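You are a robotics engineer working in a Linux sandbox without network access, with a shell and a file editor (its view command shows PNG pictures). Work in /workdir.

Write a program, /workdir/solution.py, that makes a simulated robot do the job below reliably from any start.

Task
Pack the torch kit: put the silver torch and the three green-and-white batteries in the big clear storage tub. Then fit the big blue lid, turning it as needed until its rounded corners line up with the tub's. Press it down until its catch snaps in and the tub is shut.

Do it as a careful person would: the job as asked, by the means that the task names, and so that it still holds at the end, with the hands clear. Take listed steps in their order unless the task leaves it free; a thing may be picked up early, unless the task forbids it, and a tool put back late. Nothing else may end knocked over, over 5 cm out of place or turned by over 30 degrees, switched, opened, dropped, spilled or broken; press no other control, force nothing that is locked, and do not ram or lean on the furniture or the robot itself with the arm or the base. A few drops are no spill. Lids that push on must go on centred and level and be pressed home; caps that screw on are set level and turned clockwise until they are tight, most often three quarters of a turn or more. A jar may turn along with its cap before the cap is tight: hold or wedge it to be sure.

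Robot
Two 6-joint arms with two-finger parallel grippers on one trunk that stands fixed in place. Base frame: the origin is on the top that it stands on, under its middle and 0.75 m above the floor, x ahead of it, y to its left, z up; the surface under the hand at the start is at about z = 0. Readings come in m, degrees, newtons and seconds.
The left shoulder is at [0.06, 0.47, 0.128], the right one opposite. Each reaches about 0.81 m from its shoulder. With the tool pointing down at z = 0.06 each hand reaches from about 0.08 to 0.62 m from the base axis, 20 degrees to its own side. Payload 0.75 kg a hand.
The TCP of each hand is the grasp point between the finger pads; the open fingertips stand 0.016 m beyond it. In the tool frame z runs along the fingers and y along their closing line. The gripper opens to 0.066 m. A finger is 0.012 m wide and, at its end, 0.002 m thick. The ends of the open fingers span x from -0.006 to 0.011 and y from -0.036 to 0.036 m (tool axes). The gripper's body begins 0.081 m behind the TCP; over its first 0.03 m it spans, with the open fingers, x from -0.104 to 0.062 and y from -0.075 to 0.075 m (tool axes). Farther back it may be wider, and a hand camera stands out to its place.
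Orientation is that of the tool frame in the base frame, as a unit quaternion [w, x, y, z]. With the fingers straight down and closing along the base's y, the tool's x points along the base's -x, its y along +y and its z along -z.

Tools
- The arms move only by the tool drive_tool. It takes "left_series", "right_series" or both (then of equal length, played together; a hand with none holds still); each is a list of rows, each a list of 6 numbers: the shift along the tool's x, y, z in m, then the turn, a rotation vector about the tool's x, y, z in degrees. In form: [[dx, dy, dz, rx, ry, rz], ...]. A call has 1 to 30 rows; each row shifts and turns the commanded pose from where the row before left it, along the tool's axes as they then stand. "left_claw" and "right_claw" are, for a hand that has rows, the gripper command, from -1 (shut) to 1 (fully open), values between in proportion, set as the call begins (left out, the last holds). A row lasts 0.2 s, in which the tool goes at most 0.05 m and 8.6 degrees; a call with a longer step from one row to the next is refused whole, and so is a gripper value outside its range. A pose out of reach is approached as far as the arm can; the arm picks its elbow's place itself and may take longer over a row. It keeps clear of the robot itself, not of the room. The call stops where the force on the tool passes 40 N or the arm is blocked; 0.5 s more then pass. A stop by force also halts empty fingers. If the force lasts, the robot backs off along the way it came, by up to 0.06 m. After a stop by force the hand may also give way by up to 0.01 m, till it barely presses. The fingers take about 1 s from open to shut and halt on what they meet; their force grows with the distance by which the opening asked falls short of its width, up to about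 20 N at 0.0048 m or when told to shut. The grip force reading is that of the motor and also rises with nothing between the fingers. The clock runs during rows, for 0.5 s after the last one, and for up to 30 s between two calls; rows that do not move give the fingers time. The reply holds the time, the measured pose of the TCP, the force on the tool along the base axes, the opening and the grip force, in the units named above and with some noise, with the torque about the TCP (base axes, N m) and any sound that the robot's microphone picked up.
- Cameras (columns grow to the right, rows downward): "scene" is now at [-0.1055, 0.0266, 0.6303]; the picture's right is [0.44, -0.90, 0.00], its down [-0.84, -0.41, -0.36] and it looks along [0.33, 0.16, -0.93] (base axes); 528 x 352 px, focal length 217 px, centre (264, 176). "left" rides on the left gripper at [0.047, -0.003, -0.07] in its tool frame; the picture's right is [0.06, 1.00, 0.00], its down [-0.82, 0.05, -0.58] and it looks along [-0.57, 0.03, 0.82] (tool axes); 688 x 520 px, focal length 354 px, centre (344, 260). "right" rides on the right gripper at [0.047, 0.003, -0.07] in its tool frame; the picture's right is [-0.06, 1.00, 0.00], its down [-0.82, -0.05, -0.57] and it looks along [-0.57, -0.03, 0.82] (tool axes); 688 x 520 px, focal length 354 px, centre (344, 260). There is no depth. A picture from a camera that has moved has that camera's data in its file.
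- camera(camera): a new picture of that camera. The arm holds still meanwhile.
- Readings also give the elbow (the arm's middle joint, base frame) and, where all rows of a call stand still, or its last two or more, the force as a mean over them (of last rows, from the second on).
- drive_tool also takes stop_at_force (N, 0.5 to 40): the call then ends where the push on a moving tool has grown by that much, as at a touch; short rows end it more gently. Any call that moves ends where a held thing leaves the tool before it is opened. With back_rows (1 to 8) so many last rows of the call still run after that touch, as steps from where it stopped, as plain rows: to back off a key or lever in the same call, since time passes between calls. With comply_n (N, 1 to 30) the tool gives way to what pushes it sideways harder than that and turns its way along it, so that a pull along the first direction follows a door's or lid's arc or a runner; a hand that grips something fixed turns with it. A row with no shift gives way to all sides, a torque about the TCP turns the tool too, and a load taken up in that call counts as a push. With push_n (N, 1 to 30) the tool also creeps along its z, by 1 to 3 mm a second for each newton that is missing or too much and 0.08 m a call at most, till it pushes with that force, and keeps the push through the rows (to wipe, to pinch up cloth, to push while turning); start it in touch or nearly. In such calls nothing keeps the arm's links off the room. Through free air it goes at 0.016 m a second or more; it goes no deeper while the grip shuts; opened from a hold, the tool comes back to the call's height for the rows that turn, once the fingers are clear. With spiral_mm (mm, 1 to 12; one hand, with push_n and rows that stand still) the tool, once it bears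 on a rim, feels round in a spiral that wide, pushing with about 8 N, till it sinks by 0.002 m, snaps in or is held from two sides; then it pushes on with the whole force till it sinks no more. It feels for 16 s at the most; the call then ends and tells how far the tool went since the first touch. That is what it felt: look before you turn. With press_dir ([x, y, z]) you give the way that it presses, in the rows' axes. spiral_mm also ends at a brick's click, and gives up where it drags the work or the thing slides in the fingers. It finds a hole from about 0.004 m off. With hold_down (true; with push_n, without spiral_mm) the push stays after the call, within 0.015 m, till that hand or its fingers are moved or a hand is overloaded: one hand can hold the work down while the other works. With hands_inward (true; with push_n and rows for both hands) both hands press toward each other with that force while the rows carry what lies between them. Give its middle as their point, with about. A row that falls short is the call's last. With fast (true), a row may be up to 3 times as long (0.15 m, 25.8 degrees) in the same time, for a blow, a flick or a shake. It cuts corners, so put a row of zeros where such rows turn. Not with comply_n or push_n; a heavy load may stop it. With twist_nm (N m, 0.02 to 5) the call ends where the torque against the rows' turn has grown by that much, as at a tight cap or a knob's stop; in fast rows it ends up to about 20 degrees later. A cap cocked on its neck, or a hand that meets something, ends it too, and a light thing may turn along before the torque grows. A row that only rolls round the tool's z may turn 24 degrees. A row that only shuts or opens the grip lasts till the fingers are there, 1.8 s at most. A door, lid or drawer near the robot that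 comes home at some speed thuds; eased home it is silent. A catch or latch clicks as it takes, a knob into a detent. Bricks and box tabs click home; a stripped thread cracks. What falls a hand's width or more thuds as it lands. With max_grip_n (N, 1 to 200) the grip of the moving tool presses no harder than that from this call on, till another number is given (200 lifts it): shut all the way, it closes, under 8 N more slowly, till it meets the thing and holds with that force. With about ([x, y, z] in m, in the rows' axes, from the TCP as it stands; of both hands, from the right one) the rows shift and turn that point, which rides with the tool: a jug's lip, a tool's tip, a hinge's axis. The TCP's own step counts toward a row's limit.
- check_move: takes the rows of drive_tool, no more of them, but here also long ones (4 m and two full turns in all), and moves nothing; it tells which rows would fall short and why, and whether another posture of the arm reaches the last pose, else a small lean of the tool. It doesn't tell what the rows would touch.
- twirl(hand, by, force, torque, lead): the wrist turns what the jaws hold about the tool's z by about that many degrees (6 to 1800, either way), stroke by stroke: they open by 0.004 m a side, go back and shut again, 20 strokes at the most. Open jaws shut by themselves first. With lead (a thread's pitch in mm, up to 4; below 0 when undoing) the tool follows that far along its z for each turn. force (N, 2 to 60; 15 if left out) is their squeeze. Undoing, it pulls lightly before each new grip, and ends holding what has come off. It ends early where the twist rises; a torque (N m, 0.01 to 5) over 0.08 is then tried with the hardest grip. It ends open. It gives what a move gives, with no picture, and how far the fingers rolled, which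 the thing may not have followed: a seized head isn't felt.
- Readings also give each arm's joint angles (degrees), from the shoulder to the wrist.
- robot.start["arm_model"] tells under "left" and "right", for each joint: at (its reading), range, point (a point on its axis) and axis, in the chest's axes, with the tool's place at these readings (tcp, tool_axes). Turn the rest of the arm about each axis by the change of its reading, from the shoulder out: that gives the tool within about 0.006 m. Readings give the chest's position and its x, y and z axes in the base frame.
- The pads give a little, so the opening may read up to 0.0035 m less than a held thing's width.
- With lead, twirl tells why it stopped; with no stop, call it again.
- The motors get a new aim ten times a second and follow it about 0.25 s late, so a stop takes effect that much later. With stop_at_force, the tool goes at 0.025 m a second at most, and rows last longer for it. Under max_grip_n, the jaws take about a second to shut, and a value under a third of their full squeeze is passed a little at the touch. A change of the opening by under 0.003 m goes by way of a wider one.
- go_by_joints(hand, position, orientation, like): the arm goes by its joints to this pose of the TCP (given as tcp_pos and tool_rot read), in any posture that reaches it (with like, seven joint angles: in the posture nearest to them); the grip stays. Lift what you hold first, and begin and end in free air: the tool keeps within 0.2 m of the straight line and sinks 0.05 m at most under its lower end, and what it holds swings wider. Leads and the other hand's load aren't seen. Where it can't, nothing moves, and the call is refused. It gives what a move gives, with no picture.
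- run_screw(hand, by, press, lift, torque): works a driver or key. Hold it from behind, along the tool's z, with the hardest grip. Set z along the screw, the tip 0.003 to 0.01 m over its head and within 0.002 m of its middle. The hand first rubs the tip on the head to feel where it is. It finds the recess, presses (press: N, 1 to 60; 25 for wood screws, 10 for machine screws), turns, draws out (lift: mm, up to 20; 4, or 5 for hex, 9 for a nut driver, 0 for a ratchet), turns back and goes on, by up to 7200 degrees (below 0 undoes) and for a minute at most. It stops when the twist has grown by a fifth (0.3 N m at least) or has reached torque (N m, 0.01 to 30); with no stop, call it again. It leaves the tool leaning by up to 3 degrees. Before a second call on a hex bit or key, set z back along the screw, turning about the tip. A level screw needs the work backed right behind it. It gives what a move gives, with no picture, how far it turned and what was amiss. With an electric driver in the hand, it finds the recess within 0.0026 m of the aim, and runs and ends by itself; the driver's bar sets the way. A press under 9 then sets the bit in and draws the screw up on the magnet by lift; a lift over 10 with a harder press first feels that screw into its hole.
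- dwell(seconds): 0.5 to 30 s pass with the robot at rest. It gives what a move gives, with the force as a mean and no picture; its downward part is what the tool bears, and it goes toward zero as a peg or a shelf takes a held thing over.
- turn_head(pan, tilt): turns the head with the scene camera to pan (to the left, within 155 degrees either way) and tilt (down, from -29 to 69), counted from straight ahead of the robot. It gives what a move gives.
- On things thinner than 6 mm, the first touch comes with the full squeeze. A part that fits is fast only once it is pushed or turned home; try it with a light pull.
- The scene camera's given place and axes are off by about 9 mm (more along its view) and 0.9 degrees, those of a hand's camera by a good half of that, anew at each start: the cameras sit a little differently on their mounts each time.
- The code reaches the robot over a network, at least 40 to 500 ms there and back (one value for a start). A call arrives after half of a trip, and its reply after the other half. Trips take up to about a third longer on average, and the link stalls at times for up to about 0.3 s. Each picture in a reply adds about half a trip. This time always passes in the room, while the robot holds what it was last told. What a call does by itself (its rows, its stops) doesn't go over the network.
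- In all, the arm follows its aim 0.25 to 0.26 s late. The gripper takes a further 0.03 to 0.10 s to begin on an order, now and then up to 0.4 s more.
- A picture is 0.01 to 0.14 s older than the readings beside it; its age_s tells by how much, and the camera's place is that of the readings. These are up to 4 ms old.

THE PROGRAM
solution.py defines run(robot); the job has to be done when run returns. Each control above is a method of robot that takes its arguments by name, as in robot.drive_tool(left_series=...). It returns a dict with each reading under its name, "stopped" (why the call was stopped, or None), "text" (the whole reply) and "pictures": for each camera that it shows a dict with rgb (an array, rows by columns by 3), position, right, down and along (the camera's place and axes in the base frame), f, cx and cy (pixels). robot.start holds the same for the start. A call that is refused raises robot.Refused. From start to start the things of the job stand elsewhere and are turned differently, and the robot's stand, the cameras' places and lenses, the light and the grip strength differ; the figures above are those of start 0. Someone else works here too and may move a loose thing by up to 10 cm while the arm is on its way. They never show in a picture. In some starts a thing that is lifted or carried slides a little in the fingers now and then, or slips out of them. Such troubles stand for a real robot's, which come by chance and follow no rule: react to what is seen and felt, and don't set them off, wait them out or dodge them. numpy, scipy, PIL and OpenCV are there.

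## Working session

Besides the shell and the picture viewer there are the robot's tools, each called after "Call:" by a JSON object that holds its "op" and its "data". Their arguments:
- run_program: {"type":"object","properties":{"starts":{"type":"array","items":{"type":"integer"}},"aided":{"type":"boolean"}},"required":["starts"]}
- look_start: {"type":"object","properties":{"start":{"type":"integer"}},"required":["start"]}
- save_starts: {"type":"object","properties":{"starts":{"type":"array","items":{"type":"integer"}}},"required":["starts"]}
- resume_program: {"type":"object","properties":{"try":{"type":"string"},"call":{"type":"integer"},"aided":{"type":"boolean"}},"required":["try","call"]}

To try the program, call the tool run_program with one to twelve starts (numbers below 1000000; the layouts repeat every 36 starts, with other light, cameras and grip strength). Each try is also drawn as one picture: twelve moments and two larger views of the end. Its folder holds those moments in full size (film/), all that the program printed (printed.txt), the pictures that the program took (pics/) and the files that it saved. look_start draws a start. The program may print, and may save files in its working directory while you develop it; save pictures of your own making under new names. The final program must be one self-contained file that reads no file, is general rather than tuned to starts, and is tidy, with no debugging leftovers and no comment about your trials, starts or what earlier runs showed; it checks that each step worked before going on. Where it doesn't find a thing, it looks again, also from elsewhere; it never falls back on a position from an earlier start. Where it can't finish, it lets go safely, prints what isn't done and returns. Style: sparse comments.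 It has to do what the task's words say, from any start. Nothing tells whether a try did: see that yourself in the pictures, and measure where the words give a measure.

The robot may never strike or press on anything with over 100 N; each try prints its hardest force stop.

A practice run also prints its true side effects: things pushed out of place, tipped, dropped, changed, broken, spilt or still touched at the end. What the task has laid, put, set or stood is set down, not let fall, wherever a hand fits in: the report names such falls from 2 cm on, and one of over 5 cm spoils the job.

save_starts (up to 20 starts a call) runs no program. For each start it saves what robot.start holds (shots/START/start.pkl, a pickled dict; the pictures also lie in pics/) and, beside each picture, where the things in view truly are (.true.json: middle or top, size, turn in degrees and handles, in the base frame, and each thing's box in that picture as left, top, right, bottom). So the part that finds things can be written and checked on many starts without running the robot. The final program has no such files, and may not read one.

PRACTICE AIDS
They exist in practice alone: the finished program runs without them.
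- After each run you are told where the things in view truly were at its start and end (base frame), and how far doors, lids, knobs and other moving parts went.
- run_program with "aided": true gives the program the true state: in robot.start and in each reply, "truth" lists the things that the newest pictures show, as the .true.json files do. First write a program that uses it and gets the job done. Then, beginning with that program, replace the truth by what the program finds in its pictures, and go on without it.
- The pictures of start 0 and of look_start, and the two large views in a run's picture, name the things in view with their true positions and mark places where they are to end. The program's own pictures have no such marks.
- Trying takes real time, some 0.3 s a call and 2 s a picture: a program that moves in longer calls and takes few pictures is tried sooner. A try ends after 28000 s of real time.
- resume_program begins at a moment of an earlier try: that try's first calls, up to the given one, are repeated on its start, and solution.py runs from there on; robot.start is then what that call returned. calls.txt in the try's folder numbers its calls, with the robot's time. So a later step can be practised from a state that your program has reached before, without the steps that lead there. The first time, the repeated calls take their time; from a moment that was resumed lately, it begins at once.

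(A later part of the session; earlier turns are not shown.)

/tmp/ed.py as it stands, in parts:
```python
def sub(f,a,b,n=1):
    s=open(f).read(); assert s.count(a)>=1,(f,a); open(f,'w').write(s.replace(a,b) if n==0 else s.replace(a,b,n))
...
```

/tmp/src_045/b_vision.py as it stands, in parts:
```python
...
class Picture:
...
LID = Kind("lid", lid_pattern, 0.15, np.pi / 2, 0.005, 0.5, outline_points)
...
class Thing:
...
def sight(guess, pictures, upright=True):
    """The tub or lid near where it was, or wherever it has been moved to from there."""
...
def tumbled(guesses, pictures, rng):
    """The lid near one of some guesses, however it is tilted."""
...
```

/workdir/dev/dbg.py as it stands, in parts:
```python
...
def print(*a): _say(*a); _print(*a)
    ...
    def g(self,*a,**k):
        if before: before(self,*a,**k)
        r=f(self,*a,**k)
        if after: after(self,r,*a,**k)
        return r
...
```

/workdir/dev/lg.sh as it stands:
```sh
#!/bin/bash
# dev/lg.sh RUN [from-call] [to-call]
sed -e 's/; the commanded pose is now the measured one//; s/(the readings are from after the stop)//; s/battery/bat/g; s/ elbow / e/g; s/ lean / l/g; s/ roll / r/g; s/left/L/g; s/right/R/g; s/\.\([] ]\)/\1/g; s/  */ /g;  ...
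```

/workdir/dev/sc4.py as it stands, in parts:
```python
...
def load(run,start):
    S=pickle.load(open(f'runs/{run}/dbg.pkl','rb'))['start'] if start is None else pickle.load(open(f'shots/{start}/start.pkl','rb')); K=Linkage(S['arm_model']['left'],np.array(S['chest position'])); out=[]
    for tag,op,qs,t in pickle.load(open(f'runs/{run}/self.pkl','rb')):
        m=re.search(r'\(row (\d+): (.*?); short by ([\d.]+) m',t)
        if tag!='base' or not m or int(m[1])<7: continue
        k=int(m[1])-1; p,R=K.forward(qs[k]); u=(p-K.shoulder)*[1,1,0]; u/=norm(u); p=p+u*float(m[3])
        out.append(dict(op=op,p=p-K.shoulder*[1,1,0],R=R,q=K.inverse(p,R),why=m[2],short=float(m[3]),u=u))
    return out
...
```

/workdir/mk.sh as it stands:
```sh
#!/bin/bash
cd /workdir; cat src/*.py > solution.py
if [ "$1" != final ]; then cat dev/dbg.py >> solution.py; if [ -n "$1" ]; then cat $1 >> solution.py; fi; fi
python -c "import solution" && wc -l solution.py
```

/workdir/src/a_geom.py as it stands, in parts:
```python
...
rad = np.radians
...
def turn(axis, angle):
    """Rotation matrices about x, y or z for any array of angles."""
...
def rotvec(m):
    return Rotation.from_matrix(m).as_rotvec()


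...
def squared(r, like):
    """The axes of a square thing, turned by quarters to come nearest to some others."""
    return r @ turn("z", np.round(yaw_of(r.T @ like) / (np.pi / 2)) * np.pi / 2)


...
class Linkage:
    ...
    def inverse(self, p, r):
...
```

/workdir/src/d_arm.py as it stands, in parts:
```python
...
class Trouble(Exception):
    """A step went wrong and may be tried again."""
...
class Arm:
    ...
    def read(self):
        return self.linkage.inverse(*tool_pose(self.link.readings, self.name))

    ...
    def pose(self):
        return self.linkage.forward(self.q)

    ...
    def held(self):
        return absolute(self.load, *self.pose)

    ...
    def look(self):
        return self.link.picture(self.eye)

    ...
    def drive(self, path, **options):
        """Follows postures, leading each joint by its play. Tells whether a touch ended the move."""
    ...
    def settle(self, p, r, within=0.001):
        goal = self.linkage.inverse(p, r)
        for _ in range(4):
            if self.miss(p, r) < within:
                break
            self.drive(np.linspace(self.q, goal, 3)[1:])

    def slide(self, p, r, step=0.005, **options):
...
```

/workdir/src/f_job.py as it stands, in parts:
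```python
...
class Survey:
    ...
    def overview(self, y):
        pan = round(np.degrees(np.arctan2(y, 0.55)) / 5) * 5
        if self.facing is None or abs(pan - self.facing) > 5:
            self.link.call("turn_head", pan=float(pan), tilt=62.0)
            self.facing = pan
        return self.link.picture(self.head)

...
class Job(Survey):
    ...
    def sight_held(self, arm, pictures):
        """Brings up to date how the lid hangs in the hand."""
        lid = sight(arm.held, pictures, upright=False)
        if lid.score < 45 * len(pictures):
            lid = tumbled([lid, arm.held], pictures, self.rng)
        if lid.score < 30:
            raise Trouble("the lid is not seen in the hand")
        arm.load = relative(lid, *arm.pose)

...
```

```bash
cd /workdir && for r in runs/050_*; do echo -n "${r#*start} "; grep 'misfit 0.1 ' $r/log.txt | sed 's/.*tw/tw/' | tail -2 | tr '\n' '|'; echo; done; W=200 dev/lg.sh 050_start157 | grep -v ' see \|stock' | sed -n '/room:/,$p' | head -40; echo; W=200 dev/lg.sh 050_start163 | sed -n '/room:/,$p'
```

```text
147 tw [ 0.7 -0.1 -0. ] sc 95/126 TRUE [  0.   1. 100.] yaw 0 tilt 0|tw [-0.5  0.5 -0.2] sc 85/126 TRUE [  0.   0. 100.] yaw 1 tilt 0|
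153 tw [ 0.1 -0.6  0.1] sc 101/174 TRUE [  0.   0. 100.] yaw 0 tilt 0|tw [-0.2 -0.1 -0.3] sc 98/174 TRUE [  0.   0. 100.] yaw 0 tilt 0|
154 tw [ 0.5 -0.2  0.5] sc 88/152 TRUE [  0.   0. 100.] yaw 0 tilt 0|tw [0.  0.1 0.5] sc 92/152 TRUE [  0.   0. 100.] yaw 0 tilt 0|
155 tw [ 0.3 -0.1 -0.4] sc 95/173 TRUE [  0.   0. 100.] yaw 1 tilt 0|tw [-0.9  1.1  0.2] sc 98/173 TRUE [  0.   1. 100.] yaw 0 tilt 0|
156 tw [ 0.6 -0.7 -0.2] sc 104/182 TRUE [  0.   0. 100.] yaw 1 tilt 0|tw [0.3 0.3 0.4] sc 88/182 TRUE [  0.   1. 100.] yaw 1 tilt 0|
157 tw [ 0.2 -0.  -0.2] sc 78/171 TRUE [  0.   0. 100.] yaw 1 tilt 0|tw [-0.2 -0.1  0.1] sc 80/171 TRUE [ 0.  0. 99.] yaw 0 tilt 0|
158 tw [ 0.  -0.6  1.1] sc 83/161 TRUE [  0.  -1. 100.] yaw 1 tilt 0|tw [0.  0.2 1. ] sc 74/161 TRUE [  0.   0. 100.] yaw 1 tilt 0|
159 tw [ 0.2 -0.5  1.2] sc 96/166 TRUE [  0.   0. 100.] yaw 1 tilt 0|tw [-0.5 -0.5  1.3] sc 90/166 TRUE [  0.  -1. 100.] yaw 1 tilt 0|
160 tw [ 0.5 -0.3 -0.3] sc 63/202 TRUE [  1.   0. 100.] yaw 0 tilt 0|tw [-0.   0.1 -0.3] sc 69/202 TRUE [  1.   1. 100.] yaw 0 tilt 0|
161 tw [ 0.3 -0.3  1.4] sc 85/165 TRUE [  0.   0. 100.] yaw 1 tilt 0|tw [ 0.  -0.2  1.6] sc 89/165 TRUE [  0.   1. 100.] yaw 1 tilt 0|
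162 tw [ 0.4 -0.3  0.2] sc 92/130 TRUE [  0.   0. 100.] yaw 0 tilt 0|tw [-0.1  0.1  0.5] sc 80/130 TRUE [  0.   0. 100.] yaw 1 tilt 0|
163 tw [ 0.7 -0.4  3.8] sc 88/174 TRUE [  0.   1. 100.] yaw 3 tilt 0|tw [0.2 0.1 3.8] sc 83/174 TRUE [  1.   0. 100.] yaw 3 tilt 0|
[684 #287] room: wall-tub 240 tub at [190 6 -0] err [2.5 -2.2 -0 ] yaw 0.9 sc 171.00
[688 #289] pinch R e128 c0.2 l30 r12 [8 -122.5 20.6] aside [30 12 0] seat R e79 c0.3 l30 r11 [14.9 -121.8 120.6]
[696 #293] reference [1.6 -0.6 -0.5] [0.3 -0 -0.1] 242.0
[729 #310] took w 0.0160 from-plan [28.3 12.1 -1 ] lid at [215 -261 47] err [3.4 0.1 -1.6] yaw -0.0 sc 114.00
[733 #313] held lid at [219 -266 165] err [4.9 -3.3 -1.6] yaw -0.1 sc 107.00 tilt 1 true [1] w 0.0160
[746 #318] misfit 0.165 [40.3 91.5] seen [-14.1 20.8 135.4] tw [28.7 7.1 -27.8] sc 70/242 TRUE [-4 1 171] yaw 1 tilt 0
[748 #319] drive trouble the R arm fell short aim [63.3 60.4 -0.9 2.6 154.5 37.9] read [59.1 42.7 36.1 14.2 125.4 41.9] rows 2 pos [239.5 -88.1 237 ]
[748 #319] Setback: the R arm fell short
[800 #337] locate lid at [212 -261 0] err [4.3 -1.8 0 ] yaw 0.8 sc 168.00 tilt 0 [{'name': 'blue tub lid', 'centre': [0.208, -0.259, 0.007], 'size': [0.257, 0.257, 0.014], 'yaw': -88.0, 'tilt': 0, 'fo
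[808 #340] room: wall-tub 240 tub at [190 6 -0] err [2.5 -2.2 -0 ] yaw 0.9 sc 171.00
[812 #342] pinch R e122 c0.1 l30 r12 [12.6 -122.1 20.6] aside [9 0 0] seat R e79 c0.3 l30 r12 [14.9 -121.8 120.6]
[819 #346] reference [1.3 -1.4 0.2] [0.2 -0.1 -0.3] 277.0
[852 #363] took w 0.0161 from-plan [8.9 -0.2 -0.5] lid at [224 -258 50] err [5.8 0.5 -1.2] yaw 1.1 sc 168.00
[856 #366] held lid at [224 -262 167] err [5.4 -3.3 -1.2] yaw 0.1 sc 108.00 tilt 0 true [0] w 0.0161
[868 #371] misfit 0.165 [3.8 4.7] seen [-2.3 2.5 168.8] tw [0.1 -0.4 0.1] sc 49/277 TRUE [-3 2 168] yaw 0 tilt 0
[874 #377] misfit 0.13 [2.3 1 ] seen [1.3 0.9 129.8] tw [0.1 0.3 -0.8] sc 64/277 TRUE [2 1 131] yaw 0 tilt 0
[881 #382] misfit 0.113 [1.4 0.9] seen [1 -0.8 112.4] tw [0 -0.2 0.4] sc 68/277 TRUE [1 -1 112] yaw 1 tilt 0
[888 #387] misfit 0.113 [1.9 2.5] seen [1.3 0.6 114.8] tw [0.3 -0.2 0.3] sc 69/277 TRUE [2 0 115] yaw 1 tilt 0
[894 #392] misfit 0.113 [1.7 3.7] seen [1.5 -0.2 115.1] tw [0.4 -0.6 -0.2] sc 68/277 TRUE [2 -1 115] yaw 0 tilt 1
[901 #397] misfit 0.113 [2.4 4.1] seen [-1.8 -1.9 110.1] tw [-0.5 0.3 0.3] sc 70/277 TRUE [-2 -2 110] yaw 1 tilt 1
[907 #402] misfit 0.113 [1.8 1.4] seen [-1.7 -1.1 112.4] tw [-0.2 0.4 0.1] sc 69/277 TRUE [-2 -1 112] yaw 1 tilt 0
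[913 #407] misfit 0.113 [1.5 0.8] seen [0 -1.8 113.4] tw [-0.2 0 0.1] sc 68/277 TRUE [0 -2 113] yaw 1 tilt 0
[924 #414] laid pos-plan [0.2 2.8 -0.3] l29 F [-6.5, -11.1, 4.7]
[930 #420] misfit 0.113 [1.9 1.4] seen [-1.8 -0.3 113.2] tw [0.1 0.6 0.4] sc 69/277 TRUE [-1 -1 113] yaw 1 tilt 0
[937 #425] misfit 0.113 [0.6 1.2] seen [-0.5 -0.3 112.4] tw [-0.2 -0.2 -0.4] sc 70/277 TRUE [0 -1 113] yaw 0 tilt 0
[943 #429] laid pos-plan [-0.3 0.5 -0.7] l29 F [-4.8, -8.0, 5.8]
[949 #433] misfit 0.1 [0.3 0.8] seen [0.2 -0.1 100.4] tw [0.2 -0 -0.2] sc 78/171 TRUE [0 0 100] yaw 1 tilt 0
[972 #441] press 22 [189.6 7.4 122.7] [0.0, -1.2, 1.9]
[976 #442] ['heard: snap']
[976 #442] press 32 [191.2 13.5 122 ] [0.3, -0.4, 1.5]
[984 #446] misfit 0.1 [11 1.5] seen [1.7 10.8 99 ] tw [-0.2 -0.1 0.1] sc 80/171 TRUE [0 0 99] yaw 0 tilt 0
[993 #448] The tub is shut.
[993 #448] end rss 436 MB cpu 70 s

[415 #214] room: wall-tub 204 tub at [218 -76 -0] err [-7.6 -0.5 -0 ] yaw -0.2 sc 174.00
[415 #214] pinch R e141 c0.5 l24 r12 [-6 -122.7 20.7] aside [0 33 0] seat R e110 c0.3 l24 r11 [-1.1 -122.8 120.7]
[423 #218] reference [-0.7 -0.7 -3.8] [0.7 -0.2 0.9] 248.0
[447 #234] took w 0.0161 from-plan [2 30.8 1.4] lid at [286 -340 50] err [-4.4 -0.1 0.1] yaw 0.9 sc 115.00
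[451 #237] held lid at [283 -340 168] err [-5.2 0.8 0.5] yaw 1.6 sc 98.00 tilt 2 true [1] w 0.0161
[460 #242] misfit 0.165 [3.9 5.4] seen [-2.5 -4.4 164.6] tw [-1.8 -1.6 -1.5] sc 59/248 TRUE [-2 0 164] yaw -2 tilt 2
[464 #248] misfit 0.13 [1.1 1.1] seen [-0 -0.8 130.3] tw [0.1 0.4 -0.4] sc 75/248 TRUE [1 2 131] yaw -1 tilt 1
[469 #253] misfit 0.113 [1.5 0.9] seen [0.1 -0.4 112.9] tw [0.1 0.4 -1 ] sc 77/248 TRUE [0 1 113] yaw -1 tilt 0
[473 #258] misfit 0.113 [2.2 0.5] seen [1 -2.5 112.8] tw [0.1 -0.2 0.5] sc 79/248 TRUE [1 0 113] yaw 1 tilt 0
[477 #263] misfit 0.113 [1.4 0.9] seen [-1.1 -0.5 113.2] tw [0 0.4 -0.5] sc 76/248 TRUE [-1 1 113] yaw 0 tilt 0
[481 #268] misfit 0.113 [1.5 1.4] seen [-1.8 -1.4 113.8] tw [0.1 -0.3 0.2] sc 72/248 TRUE [-2 1 114] yaw 0 tilt 0
[485 #273] misfit 0.113 [2.2 1.1] seen [1.1 -2.5 112.7] tw [0.4 -0.1 -0.4] sc 76/248 TRUE [1 -1 113] yaw 0 tilt 0
[489 #278] misfit 0.113 [1.7 0.3] seen [1 -2 112.7] tw [0 0 -0.3] sc 76/248 TRUE [1 0 113] yaw 0 tilt 0
[497 #285] laid pos-plan [1.6 1 -0.4] l25 F [-2.4, -10.6, -1.6]
[500 #289] misfit 0.1 [3.4 5.4] seen [-0.6 -1.3 96.3] tw [0.7 -0.4 3.8] sc 88/174 TRUE [0 1 100] yaw 3 tilt 0
[515 #294] ['heard: snap']
[520 #298] press 22 [218.5 -76.2 124.1] [-5.2, -13.4, -4.1]
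[526 #302] misfit 0.1 [6.6 1.1] seen [1.9 4.3 100.6] tw [0.2 0.1 3.8] sc 83/174 TRUE [1 0 100] yaw 3 tilt 0
[534 #304] The tub is shut.
[534 #304] end rss 395 MB cpu 36 s
```

```bash
cd /workdir && sed -n '/^def sight(/,/^def sight_tub/p;/^def tumbled/,/^$/p' src/b_vision.py | head -50; python - <<'EOF'
exec(open('/tmp/ed.py').read())
sub(f,'''            lid = tumbled([lid, arm.held], pictures, self.rng)
''','''            pictures = [each.look() for each in self.arms] + [self.overview(arm.held.p[1])]
            lid = tumbled([lid, arm.held], pictures, self.rng)
''')
sub(d,'''        goal = self.linkage.inverse(p, r)
        for _ in range(4):
            if self.miss(p, r) < within:
                break
            self.drive(np.linspace(self.q, goal, 3)[1:])
''','''        """Makes small corrections until the tool is at a pose."""
        for _ in range(4):
            miss = self.miss(p, r)
            if miss < within:
                break
            if miss > 0.07:
                raise Trouble(f"the {self.name} hand is far from where it should be")
            self.drive(np.linspace(self.q, self.linkage.inverse(p, r), 3 + int(miss / 0.02))[1:])
''')
EOF
cat > /tmp/q.py <<'EOF'
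import sys,pickle,types; sys.path.insert(0,'.')
exec(''.join(open('src/'+n).read() for n in ('a_geom.py','b_vision.py','c_room.py','d_arm.py','e_plan.py','f_job.py')))
np.set_printoptions(precision=1,suppress=True,linewidth=200)
for run,n in (('050_start157',318),('050_start157',371),('050_start163',242),('048_start147',310)):
    D=pickle.load(open('runs/%s/dbg.pkl'%run,'rb'))
    job=Job(types.SimpleNamespace(start=D['start'])); eyes={e.name:e for e in [job.head]+[a.eye for a in job.arms]}
    P=[p for p in D['pics'] if n-2<=p['n']<=n]
    for k,e in eyes.items(): e.error=P[0]['errors'][k]
    pics=[Picture(eyes[p['cam']],p['data']) for p in P]
    t=[t for t in P[-1]['truth'] if t['name']=='blue tub lid'][0]; g=Thing(LID,np.array(t['centre'])-[0,0,.007],turn('z',rad(t['yaw'])))
    for sel in (pics[:1],pics):
        a=sight(g,sel,upright=False); b=tumbled([a,g],sel,job.rng)
        print(run,n,[p.eye.name for p in sel],a.score,b.score,(b.p-g.p)*1e3,np.degrees(rotvec(b.r@squared(g.r,b.r).T)))
EOF
python /tmp/q.py
```

```text
def sight(guess, pictures, upright=True):
    """The tub or lid near where it was, or wherever it has been moved to from there."""
    kind, starts = guess.kind, [guess]
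    for picture in pictures:
        starts += search(picture, kind, guess.p - 0.13, guess.p + 0.13, lift=guess.p[2])[:1]
    fits = [fit(start, pictures, 0.01, rad(3), (12, 8, 5, 3, 2, 2), upright) for start in starts]
    best = max(fits, key=lambda thing: thing.score)
    return replace(best, r=squared(best.r, guess.r))


def tumbled(guesses, pictures, rng):
def tumbled(guesses, pictures, rng):
    """The lid near one of some guesses, however it is tilted."""
    """The lid near one of some guesses, however it is tilted."""
    def refined(start):
    def refined(start):
        return fit(start, pictures, 0.04, rad(20), (16, 12, 8, 5, 3, 2, 2))
        return fit(start, pictures, 0.04, rad(20), (16, 12, 8, 5, 3, 2, 2))


    best = max(map(refined, guesses), key=lambda lid: lid.score)
    for k in range(40):
        start = best if k % 2 else guesses[k // 2 % len(guesses)]
        start = Thing(LID, start.p + rng.normal(0, 0.008, 3), matrix(rng.normal(0, rad(16), 3)) @ start.r)
        best = max(best, refined(start), key=lambda lid: lid.score)
    return best


def spot(picture, kind, centre, reach, lift=0.0):
    """Torches or batteries near a point."""
    found = []
    for rough in search(picture, kind, centre - reach, centre + reach, 2, lift, 0.8):
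        found += search(picture, kind, rough.p - 8 * kind.step, rough.p + 8 * kind.step, 1, lift)[:1]
    return distinct([on_axis(thing, picture) if kind.mark else thing for thing in found])


def on_axis(battery, picture):
    """The colours of a battery are seen on its upper side, which stands above its axis."""
    along, across, down = (battery.p - picture.position) @ battery.r
    slant = np.clip([along / np.hypot(across, down), across / -down, 0], -1.5, 1.5)
    return replace(battery, p=battery.p - battery.r @ (slant * [0.0066, 0.0029, 0]))


def wall_in(pictures):
    """The wall stands a little behind the far edge of the wood."""
    xs, ys = np.arange(0.7, 0.2, -0.002), np.arange(-0.55, 0.55, 0.01)
    wood = ndimage.binary_opening(np.max([p.flatten("wood", xs, ys, 0) for p in pictures], 0) > 0.5, np.ones((5, 2)))
    return np.percentile(xs[wood.argmax(0)][wood.any(0)], 70) + 0.024 if wood.any() else None


050_start157 318 ['left'] 34.0 69.0 [ -6.4  15.9 -36.9] [ 28.9   6.9 -27.3]
050_start157 318 ['left', 'scene'] 134.0 137.0 [ 4.9 -1.5 -1.6] [1.5 0.1 0.3]
050_start157 371 ['left'] 49.0 51.0 [ 3.7 -4.2  0.4] [ 0.2 -0.4  0.9]
050_start157 371 ['left', 'scene'] 145.0 145.0 [ 3.8 -2.1  1. ] [0.5 0.1 0. ]
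050_start163 242 ['left'] 58.0 60.0 [-8.8 -6.2 -4. ] [-1.2 -1.8  1.4]
050_start163 242 ['left', 'scene'] 135.0 135.0 [-4.3 -2.  -2.2] [-1.  -1.7  0. ]
048_start147 310 ['left'] 66.0 66.0 [ 4.9 -5.1 -2.1] [-1.  -1.2 -0.5]
048_start147 310 ['left', 'scene'] 147.0 149.0 [ 6.2 -2.4 -1. ] [-0.8 -1.2 -0.9]
```

```bash
cd /workdir && ./mk.sh
```

```text
2189 solution.py
```

Call:
{"op": "run_program", "data": {"starts": [164,165,166,167,168,169,170,171,172,173,174,175], "aided": true}}

```text
start 164: the program ran to its end; ended at 574 s after 302 calls; force stops 0; side effects: none; picture: runs/051_start164/film.png
truly, at the start (base frame, m): torch middle [0.336, 0.163, 0.022], turned -160.0 degrees; clear storage tub middle [0.244, -0.058, 0.054], turned -99.0 degrees; battery middle [0.133, 0.161, 0.007], turned -117.0 degrees; battery middle [0.274, 0.333, 0.007], turned -113.0 degrees; battery middle [0.267, 0.39, 0.007], turned -176.0 degrees; eraser middle [0.34, 0.293, 0.006], turned -90.0 degrees; surface spray bottle trigger middle [0.294, 0.57, 0.18], turned to -0.0 degrees (shut 0.0, open 20.0); blue tub lid middle [0.29, -0.377, 0.007], turned -90.0 degrees; surface spray bottle middle [0.325, 0.57, 0.112], turned 0.0 degrees
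truly, at the end (base frame, m): torch middle [0.251, -0.045, 0.026], turned -135.0 degrees; clear storage tub middle [0.239, -0.046, 0.054], turned -98.0 degrees; battery middle [0.299, -0.119, 0.011], turned -138.0 degrees; battery middle [0.196, -0.015, 0.011], turned -60.0 degrees; surface spray bottle middle [0.325, 0.57, 0.112], turned 0.0 degrees; battery middle [0.344, -0.588, 0.011], turned -90.0 degrees; pink battery box lid middle [0.37, -0.61, 0.028], turned to -0.0 degrees (shut 0.0, open 110.0); pink battery box middle [0.37, -0.61, 0.011], turned -90.0 degrees; eraser middle [0.34, 0.293, 0.006], turned -90.0 degrees; battery middle [0.396, -0.598, 0.011], turned -89.0 degrees; battery middle [0.369, -0.635, 0.011], turned -93.0 degrees
truly, parts that move: surface spray bottle trigger turns from 0 (shut) to 20 (open) degrees: -0 at the start, -0 to -0 on the way, -0 at the end; pink battery box lid turns from 0 (shut) to 110 (open) degrees: -0 at the start, -0 to -0 on the way, -0 at the end; catch slides from 0 (shut) to 2 (open) mm: -0 at the start, -0 to -0 on the way, -0 at the end
Setback: the torch is not under the hand
The tub is shut.

start 165: the program ran to its end; ended at 577 s after 315 calls; force stops 0; side effects: none; picture: runs/051_start165/film.png
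truly, at the start (base frame, m): torch middle [0.323, 0.157, 0.022], turned -130.0 degrees; clear storage tub middle [0.29, -0.056, 0.054], turned -90.0 degrees; battery middle [0.111, 0.188, 0.007], turned 7.0 degrees; battery middle [0.243, 0.36, 0.007], turned 100.0 degrees; battery middle [0.219, 0.421, 0.007], turned -25.0 degrees; pink battery box lid middle [0.37, -0.609, 0.028], turned to -0.0 degrees (shut 0.0, open 110.0); eraser middle [0.34, 0.324, 0.006], turned -90.0 degrees; battery middle [0.345, -0.588, 0.011], turned -90.0 degrees; blue tub lid middle [0.29, -0.346, 0.007], turned -90.0 degrees; battery middle [0.396, -0.598, 0.011], turned -89.0 degrees; pink battery box middle [0.37, -0.609, 0.011], turned -90.0 degrees; surface spray bottle trigger middle [0.294, 0.57, 0.18], turned to -0.0 degrees (shut 0.0, open 20.0); battery middle [0.369, -0.635, 0.011], turned -93.0 degrees; surface spray bottle middle [0.325, 0.57, 0.112], turned 0.0 degrees
truly, at the end (base frame, m): torch middle [0.268, -0.046, 0.026], turned -55.0 degrees; clear storage tub middle [0.285, -0.047, 0.054], turned -91.0 degrees; battery middle [0.341, -0.031, 0.011], turned 77.0 degrees; surface spray bottle trigger middle [0.294, 0.57, 0.18], turned to -0.0 degrees (shut 0.0, open 20.0); surface spray bottle middle [0.325, 0.57, 0.112], turned 0.0 degrees; battery middle [0.345, -0.588, 0.011], turned -90.0 degrees; pink battery box lid middle [0.37, -0.609, 0.028], turned to -0.0 degrees (shut 0.0, open 110.0); eraser middle [0.34, 0.324, 0.006], turned -90.0 degrees; gift box lid middle [0.26, 0.77, 0.087], turned -84.0 degrees; pink battery box middle [0.37, -0.609, 0.011], turned -90.0 degrees; battery middle [0.396, -0.598, 0.011], turned -89.0 degrees; battery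 middle [0.369, -0.635, 0.011], turned -93.0 degrees; gift box middle [0.26, 0.77, 0.039], turned -84.0 degrees
truly, parts that move: pink battery box lid turns from 0 (shut) to 110 (open) degrees: -0 at the start, -0 to -0 on the way, -0 at the end; surface spray bottle trigger turns from 0 (shut) to 20 (open) degrees: -0 at the start, -0 to -0 on the way, -0 at the end
The tub is shut.

start 166: the program ran to its end; ended at 707 s after 300 calls; force stops 0; side effects: none; picture: runs/051_start166/film.png
truly, at the start (base frame, m): torch middle [0.184, 0.116, 0.022], turned 159.0 degrees; clear storage tub middle [0.266, -0.079, 0.054], turned -89.0 degrees; battery middle [0.217, 0.237, 0.007], turned 39.0 degrees; battery middle [0.378, 0.272, 0.007], turned 173.0 degrees; battery middle [0.24, 0.385, 0.007], turned -7.0 degrees; eraser middle [0.34, 0.325, 0.006], turned -90.0 degrees; surface spray bottle trigger middle [0.294, 0.57, 0.18], turned to -0.0 degrees (shut 0.0, open 20.0); blue tub lid middle [0.29, -0.345, 0.007], turned -90.0 degrees; surface spray bottle middle [0.325, 0.57, 0.112], turned 0.0 degrees
truly, at the end (base frame, m): torch middle [0.277, -0.092, 0.025], turned 49.0 degrees; clear storage tub middle [0.269, -0.074, 0.054], turned -90.0 degrees; battery middle [0.322, -0.131, 0.011], turned 133.0 degrees; surface spray bottle trigger middle [0.294, 0.57, 0.18], turned to -0.0 degrees (shut 0.0, open 20.0); surface spray bottle middle [0.325, 0.57, 0.112], turned 0.0 degrees; battery middle [0.344, -0.588, 0.011], turned -90.0 degrees; pink battery box lid middle [0.37, -0.61, 0.028], turned to -0.0 degrees (shut 0.0, open 110.0); eraser middle [0.34, 0.325, 0.006], turned -90.0 degrees; pink battery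 box middle [0.37, -0.61, 0.011], turned -90.0 degrees; battery middle [0.396, -0.598, 0.011], turned -89.0 degrees; battery middle [0.369, -0.635, 0.011], turned -93.0 degrees; gift box middle [0.26, 0.77, 0.039], turned -84.0 degrees; blue tub lid middle [0.269, -0.074, 0.107], turned -89.0 degrees
truly, parts that move: surface spray bottle trigger turns from 0 (shut) to 20 (open) degrees: -0 at the start, -0 to -0 on the way, -0 at the end; pink battery box lid turns from 0 (shut) to 110 (open) degrees: -0 at the start, -0 to -0 on the way, -0 at the end
The tub is shut.

start 167: the program ran to its end; ended at 511 s after 265 calls; force stops 0; side effects: none; picture: runs/051_start167/film.png
truly, at the start (base frame, m): torch middle [0.25, 0.205, 0.022], turned 2.0 degrees; clear storage tub middle [0.211, -0.048, 0.054], turned -98.0 degrees; battery middle [0.193, 0.148, 0.007], turned 9.0 degrees; battery middle [0.371, 0.278, 0.007], turned -2.0 degrees; battery middle [0.276, 0.31, 0.007], turned -152.0 degrees; eraser middle [0.34, 0.343, 0.006], turned -90.0 degrees; pink battery box lid middle [0.37, -0.609, 0.028], turned to -0.0 degrees (shut 0.0, open 110.0); battery middle [0.345, -0.588, 0.011], turned -90.0 degrees; battery middle [0.396, -0.598, 0.011], turned -89.0 degrees; blue tub lid middle [0.29, -0.327, 0.007], turned -90.0 degrees; pink battery box middle [0.37, -0.609, 0.011], turned -90.0 degrees; battery middle [0.369, -0.635, 0.011], turned -93.0 degrees; surface spray bottle trigger middle [0.294, 0.57, 0.18], turned to -0.0 degrees (shut 0.0, open 20.0); surface spray bottle middle [0.325, 0.57, 0.112], turned 0.0 degrees
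truly, at the end (base frame, m): clear storage tub middle [0.213, -0.042, 0.054], turned -98.0 degrees; battery middle [0.22, 0.021, 0.011], turned -101.0 degrees; battery middle [0.174, 0.015, 0.011], turned 75.0 degrees; surface spray bottle middle [0.325, 0.57, 0.112], turned 0.0 degrees; battery middle [0.345, -0.588, 0.011], turned -90.0 degrees; eraser middle [0.34, 0.343, 0.006], turned -90.0 degrees; pink battery box lid middle [0.37, -0.609, 0.028], turned to -0.0 degrees (shut 0.0, open 110.0); pink battery box middle [0.37, -0.609, 0.011], turned -90.0 degrees; battery middle [0.396, -0.598, 0.011], turned -89.0 degrees; battery middle [0.369, -0.635, 0.011], turned -93.0 degrees
truly, parts that move: pink battery box lid turns from 0 (shut) to 110 (open) degrees: -0 at the start, -0 to -0 on the way, -0 at the end; surface spray bottle trigger turns from 0 (shut) to 20 (open) degrees: -0 at the start, -0 to -0 on the way, -0 at the end
The tub is shut.

start 168: the program ran to its end; ended at 616 s after 278 calls; force stops 0; side effects: none; picture: runs/051_start168/film.png
truly, at the start (base frame, m): torch middle [0.28, 0.232, 0.022], turned -90.0 degrees; clear storage tub middle [0.29, 0.032, 0.054], turned -90.0 degrees; battery middle [0.263, 0.441, 0.007], turned -115.0 degrees; battery middle [0.201, 0.248, 0.007], turned -61.0 degrees; battery middle [0.159, 0.415, 0.007], turned 160.0 degrees; blue tub lid middle [0.29, -0.258, 0.007], turned -90.0 degrees; eraser middle [0.34, 0.412, 0.006], turned -90.0 degrees
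truly, at the end (base frame, m): torch middle [0.273, 0.03, 0.026], turned -42.0 degrees; clear storage tub middle [0.288, 0.031, 0.054], turned -89.0 degrees; surface spray bottle trigger middle [0.294, 0.52, 0.18], turned to -0.0 degrees (shut 0.0, open 20.0); surface spray bottle middle [0.325, 0.52, 0.112], turned 0.0 degrees; eraser middle [0.34, 0.412, 0.006], turned -90.0 degrees; gift box lid middle [0.26, 0.72, 0.087], turned -84.0 degrees; battery middle [0.344, -0.638, 0.011], turned -90.0 degrees; gift box middle [0.26, 0.72, 0.039], turned -84.0 degrees; pink battery box lid middle [0.37, -0.66, 0.028], turned to -0.0 degrees (shut 0.0, open 110.0); pink battery box middle [0.37, -0.66, 0.011], turned -90.0 degrees; battery middle [0.396, -0.648, 0.011], turned -89.0 degrees; battery middle [0.369, -0.685, 0.011], turned -93.0 degrees
truly, parts that move: pink battery box lid turns from 0 (shut) to 110 (open) degrees: -0 at the start, -0 to -0 on the way, -0 at the end; surface spray bottle trigger turns from 0 (shut) to 20 (open) degrees: -0 at the start, -0 to -0 on the way, -0 at the end
The tub is shut.

start 169: the program ran to its end; ended at 638 s after 326 calls; force stops 0; side effects: none; picture: runs/051_start169/film.png
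truly, at the start (base frame, m): torch middle [0.312, 0.293, 0.022], turned -8.0 degrees; clear storage tub middle [0.282, 0.068, 0.054], turned -95.0 degrees; battery middle [0.186, 0.5, 0.007], turned -20.0 degrees; battery middle [0.3, 0.38, 0.007], turned 145.0 degrees; battery middle [0.147, 0.41, 0.007], turned 28.0 degrees; blue tub lid middle [0.29, -0.203, 0.007], turned -90.0 degrees
truly, at the end (base frame, m): torch middle [0.284, 0.063, 0.026], turned -53.0 degrees; clear storage tub middle [0.293, 0.06, 0.054], turned -94.0 degrees; surface spray bottle trigger middle [0.294, 0.57, 0.18], turned to -0.0 degrees (shut 0.0, open 20.0); surface spray bottle middle [0.325, 0.57, 0.112], turned 0.0 degrees; eraser middle [0.34, 0.467, 0.006], turned -90.0 degrees; battery middle [0.344, -0.588, 0.011], turned -90.0 degrees; pink battery box lid middle [0.37, -0.61, 0.028], turned to -0.0 degrees (shut 0.0, open 110.0); pink battery box middle [0.37, -0.61, 0.011], turned -90.0 degrees; gift box lid middle [0.26, 0.77, 0.087], turned -84.0 degrees; battery middle [0.396, -0.598, 0.011], turned -89.0 degrees; battery middle [0.369, -0.635, 0.011], turned -93.0 degrees; gift box middle [0.26, 0.77, 0.039], turned -84.0 degrees
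truly, parts that move: pink battery box lid turns from 0 (shut) to 110 (open) degrees: -0 at the start, -0 to -0 on the way, -0 at the end; surface spray bottle trigger turns from 0 (shut) to 20 (open) degrees: -0 at the start, -0 to -0 on the way, -0 at the end
The tub is shut.

start 170: the program ran to its end; ended at 531 s after 328 calls; force stops 0; side effects: none; picture: runs/051_start170/film.png
truly, at the start (base frame, m): torch middle [0.22, 0.22, 0.022], turned -90.0 degrees; clear storage tub middle [0.23, 0.02, 0.054], turned -90.0 degrees; battery middle [0.156, 0.185, 0.007], turned 93.0 degrees; battery middle [0.346, 0.382, 0.007], turned -120.0 degrees; battery middle [0.226, 0.401, 0.007], turned -173.0 degrees; surface spray bottle trigger middle [0.294, 0.57, 0.18], turned to -0.0 degrees (shut 0.0, open 20.0); surface spray bottle middle [0.325, 0.57, 0.112], turned 0.0 degrees; eraser middle [0.28, 0.4, 0.006], turned -90.0 degrees; pink battery box lid middle [0.37, -0.609, 0.028], turned to -0.0 degrees (shut 0.0, open 110.0); battery middle [0.345, -0.588, 0.011], turned -90.0 degrees; battery middle [0.396, -0.598, 0.011], turned -89.0 degrees; pink battery box middle [0.37, -0.609, 0.011], turned -90.0 degrees; battery middle [0.369, -0.635, 0.011], turned -93.0 degrees; blue tub lid middle [0.23, -0.27, 0.007], turned -90.0 degrees; gift box lid middle [0.26, 0.77, 0.087], turned -84.0 degrees
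truly, at the end (base frame, m): clear storage tub middle [0.229, 0.021, 0.054], turned -90.0 degrees; surface spray bottle trigger middle [0.294, 0.57, 0.18], turned to -0.0 degrees (shut 0.0, open 20.0); surface spray bottle middle [0.325, 0.57, 0.112], turned 0.0 degrees; eraser middle [0.28, 0.4, 0.006], turned -90.0 degrees; battery middle [0.345, -0.588, 0.011], turned -90.0 degrees; pink battery box lid middle [0.37, -0.609, 0.028], turned to -0.0 degrees (shut 0.0, open 110.0); pink battery box middle [0.37, -0.609, 0.011], turned -90.0 degrees; gift box lid middle [0.26, 0.77, 0.087], turned -84.0 degrees; battery middle [0.396, -0.598, 0.011], turned -89.0 degrees; battery middle [0.369, -0.635, 0.011], turned -93.0 degrees; gift box middle [0.26, 0.77, 0.039], turned -84.0 degrees
truly, parts that move: surface spray bottle trigger turns from 0 (shut) to 20 (open) degrees: -0 at the start, -0 to -0 on the way, -0 at the end; pink battery box lid turns from 0 (shut) to 110 (open) degrees: -0 at the start, -0 to -0 on the way, -0 at the end
The tub is shut.

start 171: the program ran to its end; ended at 610 s after 305 calls; force stops 1, the hardest at 55 N; side effects: none; picture: runs/051_start171/film.png
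truly, at the start (base frame, m): torch middle [0.312, 0.15, 0.022], turned 70.0 degrees; clear storage tub middle [0.29, -0.07, 0.054], turned -90.0 degrees; battery middle [0.198, 0.097, 0.007], turned -88.0 degrees; battery middle [0.266, 0.355, 0.007], turned 45.0 degrees; battery middle [0.221, 0.239, 0.007], turned -72.0 degrees; eraser middle [0.34, 0.31, 0.006], turned -90.0 degrees; surface spray bottle trigger middle [0.294, 0.52, 0.18], turned to -0.0 degrees (shut 0.0, open 20.0); surface spray bottle middle [0.325, 0.52, 0.112], turned 0.0 degrees; blue tub lid middle [0.29, -0.36, 0.007], turned -90.0 degrees
truly, at the end (base frame, m): torch middle [0.299, -0.078, 0.026], turned 53.0 degrees; clear storage tub middle [0.289, -0.066, 0.054], turned -89.0 degrees; battery middle [0.242, -0.047, 0.011], turned -77.0 degrees; battery middle [0.351, -0.115, 0.011], turned 134.0 degrees; battery middle [0.334, -0.141, 0.011], turned -180.0 degrees; surface spray bottle trigger middle [0.294, 0.52, 0.18], turned to -0.0 degrees (shut 0.0, open 20.0); surface spray bottle middle [0.325, 0.52, 0.112], turned 0.0 degrees; gift box lid middle [0.26, 0.72, 0.087], turned -84.0 degrees; battery middle [0.345, -0.638, 0.011], turned -90.0 degrees; eraser middle [0.34, 0.31, 0.006], turned -90.0 degrees; pink battery box lid middle [0.37, -0.659, 0.028], turned to -0.0 degrees (shut 0.0, open 110.0); gift box middle [0.26, 0.72, 0.039], turned -84.0 degrees; pink battery box middle [0.37, -0.659, 0.011], turned -90.0 degrees; battery middle [0.396, -0.648, 0.011], turned -89.0 degrees; battery middle [0.369, -0.685, 0.011], turned -93.0 degrees
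truly, parts that move: surface spray bottle trigger turns from 0 (shut) to 20 (open) degrees: -0 at the start, -0 to -0 on the way, -0 at the end; pink battery box lid turns from 0 (shut) to 110 (open) degrees: -0 at the start, -0 to -0 on the way, -0 at the end
Setback: stopped in row 3 (right hand): the force on the tool passed its limit at 55 N (the readings are from after the stop); the commanded pose is now the measured one
Setback: the tub is not seen where it was
The tub is shut.

start 172: the program ran to its end; ended at 658 s after 311 calls; force stops 1, the hardest at 45 N; side effects: none; picture: runs/051_start172/film.png
truly, at the start (base frame, m): torch middle [0.151, 0.146, 0.022], turned 171.0 degrees; clear storage tub middle [0.29, -0.045, 0.054], turned -90.0 degrees; battery middle [0.274, 0.37, 0.007], turned -141.0 degrees; battery middle [0.381, 0.244, 0.007], turned 40.0 degrees; battery middle [0.312, 0.425, 0.007], turned 21.0 degrees; pink battery box lid middle [0.37, -0.609, 0.028], turned to -0.0 degrees (shut 0.0, open 110.0); battery middle [0.345, -0.588, 0.011], turned -90.0 degrees; eraser middle [0.34, 0.335, 0.006], turned -90.0 degrees; blue tub lid middle [0.29, -0.335, 0.007], turned -90.0 degrees; battery middle [0.396, -0.598, 0.011], turned -89.0 degrees; pink battery box middle [0.37, -0.609, 0.011], turned -90.0 degrees; battery middle [0.369, -0.635, 0.011], turned -93.0 degrees; surface spray bottle trigger middle [0.294, 0.57, 0.18], turned to -0.0 degrees (shut 0.0, open 20.0); surface spray bottle middle [0.325, 0.57, 0.112], turned 0.0 degrees
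truly, at the end (base frame, m): torch middle [0.286, -0.057, 0.026], turned 42.0 degrees; clear storage tub middle [0.289, -0.045, 0.054], turned -90.0 degrees; battery middle [0.337, -0.113, 0.011], turned -138.0 degrees; battery middle [0.266, -0.01, 0.011], turned -87.0 degrees; battery middle [0.224, -0.035, 0.011], turned 109.0 degrees; surface spray bottle middle [0.325, 0.57, 0.112], turned 0.0 degrees; battery middle [0.345, -0.588, 0.011], turned -90.0 degrees; pink battery box lid middle [0.37, -0.609, 0.028], turned to -0.0 degrees (shut 0.0, open 110.0); eraser middle [0.34, 0.335, 0.006], turned -90.0 degrees; pink battery box middle [0.37, -0.609, 0.011], turned -90.0 degrees; battery middle [0.396, -0.598, 0.011], turned -89.0 degrees; battery middle [0.369, -0.635, 0.011], turned -93.0 degrees; gift box middle [0.26, 0.77, 0.039], turned -84.0 degrees
truly, parts that move: pink battery box lid turns from 0 (shut) to 110 (open) degrees: -0 at the start, -0 to -0 on the way, -0 at the end; surface spray bottle trigger turns from 0 (shut) to 20 (open) degrees: -0 at the start, -0 to -0 on the way, -0 at the end
Setback: stopped in row 3 (right hand): the force on the tool passed its limit at 45 N (the readings are from after the stop); the commanded pose is now the measured one
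The tub is shut.

start 173: the program ran to its end; ended at 668 s after 284 calls; force stops 0; side effects: none; picture: runs/051_start173/film.png
truly, at the start (base frame, m): torch middle [0.314, 0.108, 0.022], turned 1.0 degrees; clear storage tub middle [0.302, -0.059, 0.054], turned 91.0 degrees; battery middle [0.216, 0.236, 0.007], turned 118.0 degrees; battery middle [0.343, 0.215, 0.007], turned 156.0 degrees; battery middle [0.132, 0.21, 0.007], turned 130.0 degrees; blue tub lid middle [0.29, -0.328, 0.007], turned -90.0 degrees; eraser middle [0.34, 0.342, 0.006], turned -90.0 degrees
truly, at the end (base frame, m): torch middle [0.295, -0.069, 0.026], turned 45.0 degrees; clear storage tub middle [0.29, -0.056, 0.054], turned 93.0 degrees; battery middle [0.335, -0.114, 0.011], turned 143.0 degrees; battery middle [0.268, -0.025, 0.011], turned 95.0 degrees; surface spray bottle middle [0.325, 0.57, 0.112], turned 0.0 degrees; battery middle [0.344, -0.588, 0.011], turned -90.0 degrees; pink battery box lid middle [0.37, -0.61, 0.028], turned to -0.0 degrees (shut 0.0, open 110.0); eraser middle [0.34, 0.342, 0.006], turned -90.0 degrees; pink battery box middle [0.37, -0.61, 0.011], turned -90.0 degrees; battery middle [0.396, -0.598, 0.011], turned -89.0 degrees; battery middle [0.369, -0.635, 0.011], turned -93.0 degrees
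truly, parts that move: surface spray bottle trigger turns from 0 (shut) to 20 (open) degrees: -0 at the start, -0 to -0 on the way, -0 at the end; pink battery box lid turns from 0 (shut) to 110 (open) degrees: -0 at the start, -0 to -0 on the way, -0 at the end
The tub is shut.

start 174: the program ran to its end; ended at 552 s after 313 calls; force stops 0; side effects: none; picture: runs/051_start174/film.png
truly, at the start (base frame, m): torch middle [0.149, 0.225, 0.022], turned 2.0 degrees; clear storage tub middle [0.266, 0.062, 0.054], turned 88.0 degrees; battery middle [0.21, 0.445, 0.007], turned 176.0 degrees; battery middle [0.329, 0.297, 0.007], turned -66.0 degrees; battery middle [0.106, 0.358, 0.007], turned 18.0 degrees; surface spray bottle trigger middle [0.294, 0.57, 0.18], turned to -0.0 degrees (shut 0.0, open 20.0); surface spray bottle middle [0.325, 0.57, 0.112], turned 0.0 degrees; eraser middle [0.297, 0.4, 0.006], turned -90.0 degrees; pink battery box lid middle [0.37, -0.609, 0.028], turned to -0.0 degrees (shut 0.0, open 110.0); battery middle [0.345, -0.588, 0.011], turned -90.0 degrees; battery middle [0.396, -0.598, 0.011], turned -89.0 degrees; pink battery box middle [0.37, -0.609, 0.011], turned -90.0 degrees; battery middle [0.369, -0.635, 0.011], turned -93.0 degrees; blue tub lid middle [0.247, -0.27, 0.007], turned -90.0 degrees; gift box lid middle [0.26, 0.77, 0.087], turned -84.0 degrees
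truly, at the end (base frame, m): torch middle [0.263, 0.069, 0.026], turned -43.0 degrees; clear storage tub middle [0.263, 0.061, 0.054], turned 88.0 degrees; surface spray bottle trigger middle [0.294, 0.57, 0.18], turned to -0.0 degrees (shut 0.0, open 20.0); surface spray bottle middle [0.325, 0.57, 0.112], turned 0.0 degrees; eraser middle [0.297, 0.4, 0.006], turned -90.0 degrees; battery middle [0.345, -0.588, 0.011], turned -90.0 degrees; pink battery box lid middle [0.37, -0.609, 0.028], turned to -0.0 degrees (shut 0.0, open 110.0); pink battery box middle [0.37, -0.609, 0.011], turned -90.0 degrees; battery middle [0.396, -0.598, 0.011], turned -89.0 degrees; battery middle [0.369, -0.635, 0.011], turned -93.0 degrees; gift box lid middle [0.26, 0.77, 0.087], turned -84.0 degrees; gift box middle [0.26, 0.77, 0.039], turned -84.0 degrees
truly, parts that move: surface spray bottle trigger turns from 0 (shut) to 20 (open) degrees: -0 at the start, -0 to -0 on the way, -0 at the end; pink battery box lid turns from 0 (shut) to 110 (open) degrees: -0 at the start, -0 to -0 on the way, -0 at the end
The tub is shut.

start 175: the program ran to its end; ended at 623 s after 321 calls; force stops 0; side effects: none; picture: runs/051_start175/film.png
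truly, at the start (base frame, m): torch middle [0.28, 0.135, 0.022], turned -90.0 degrees; clear storage tub middle [0.29, -0.065, 0.054], turned -90.0 degrees; battery middle [0.373, 0.257, 0.007], turned 19.0 degrees; battery middle [0.347, 0.155, 0.007], turned -156.0 degrees; battery middle [0.375, 0.32, 0.007], turned 82.0 degrees; eraser middle [0.34, 0.315, 0.006], turned -90.0 degrees; blue tub lid middle [0.29, -0.355, 0.007], turned -90.0 degrees; surface spray bottle trigger middle [0.294, 0.52, 0.18], turned to -0.0 degrees (shut 0.0, open 20.0)
truly, at the end (base frame, m): torch middle [0.289, -0.059, 0.025], turned -45.0 degrees; clear storage tub middle [0.286, -0.064, 0.054], turned -90.0 degrees; battery middle [0.267, -0.132, 0.011], turned -139.0 degrees; surface spray bottle trigger middle [0.294, 0.52, 0.18], turned to -0.0 degrees (shut 0.0, open 20.0); surface spray bottle middle [0.325, 0.52, 0.112], turned 0.0 degrees; gift box lid middle [0.26, 0.72, 0.087], turned -84.0 degrees; battery middle [0.344, -0.638, 0.011], turned -90.0 degrees; eraser middle [0.34, 0.315, 0.006], turned -90.0 degrees; pink battery box lid middle [0.37, -0.66, 0.028], turned to -0.0 degrees (shut 0.0, open 110.0); gift box middle [0.26, 0.72, 0.039], turned -84.0 degrees; pink battery box middle [0.37, -0.66, 0.011], turned -90.0 degrees; battery middle [0.396, -0.648, 0.011], turned -89.0 degrees; battery middle [0.369, -0.685, 0.011], turned -93.0 degrees
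truly, parts that move: surface spray bottle trigger turns from 0 (shut) to 20 (open) degrees: -0 at the start, -0 to -0 on the way, -0 at the end; pink battery box lid turns from 0 (shut) to 110 (open) degrees: -0 at the start, -0 to -0 on the way, -0 at the end
The tub is shut.
```

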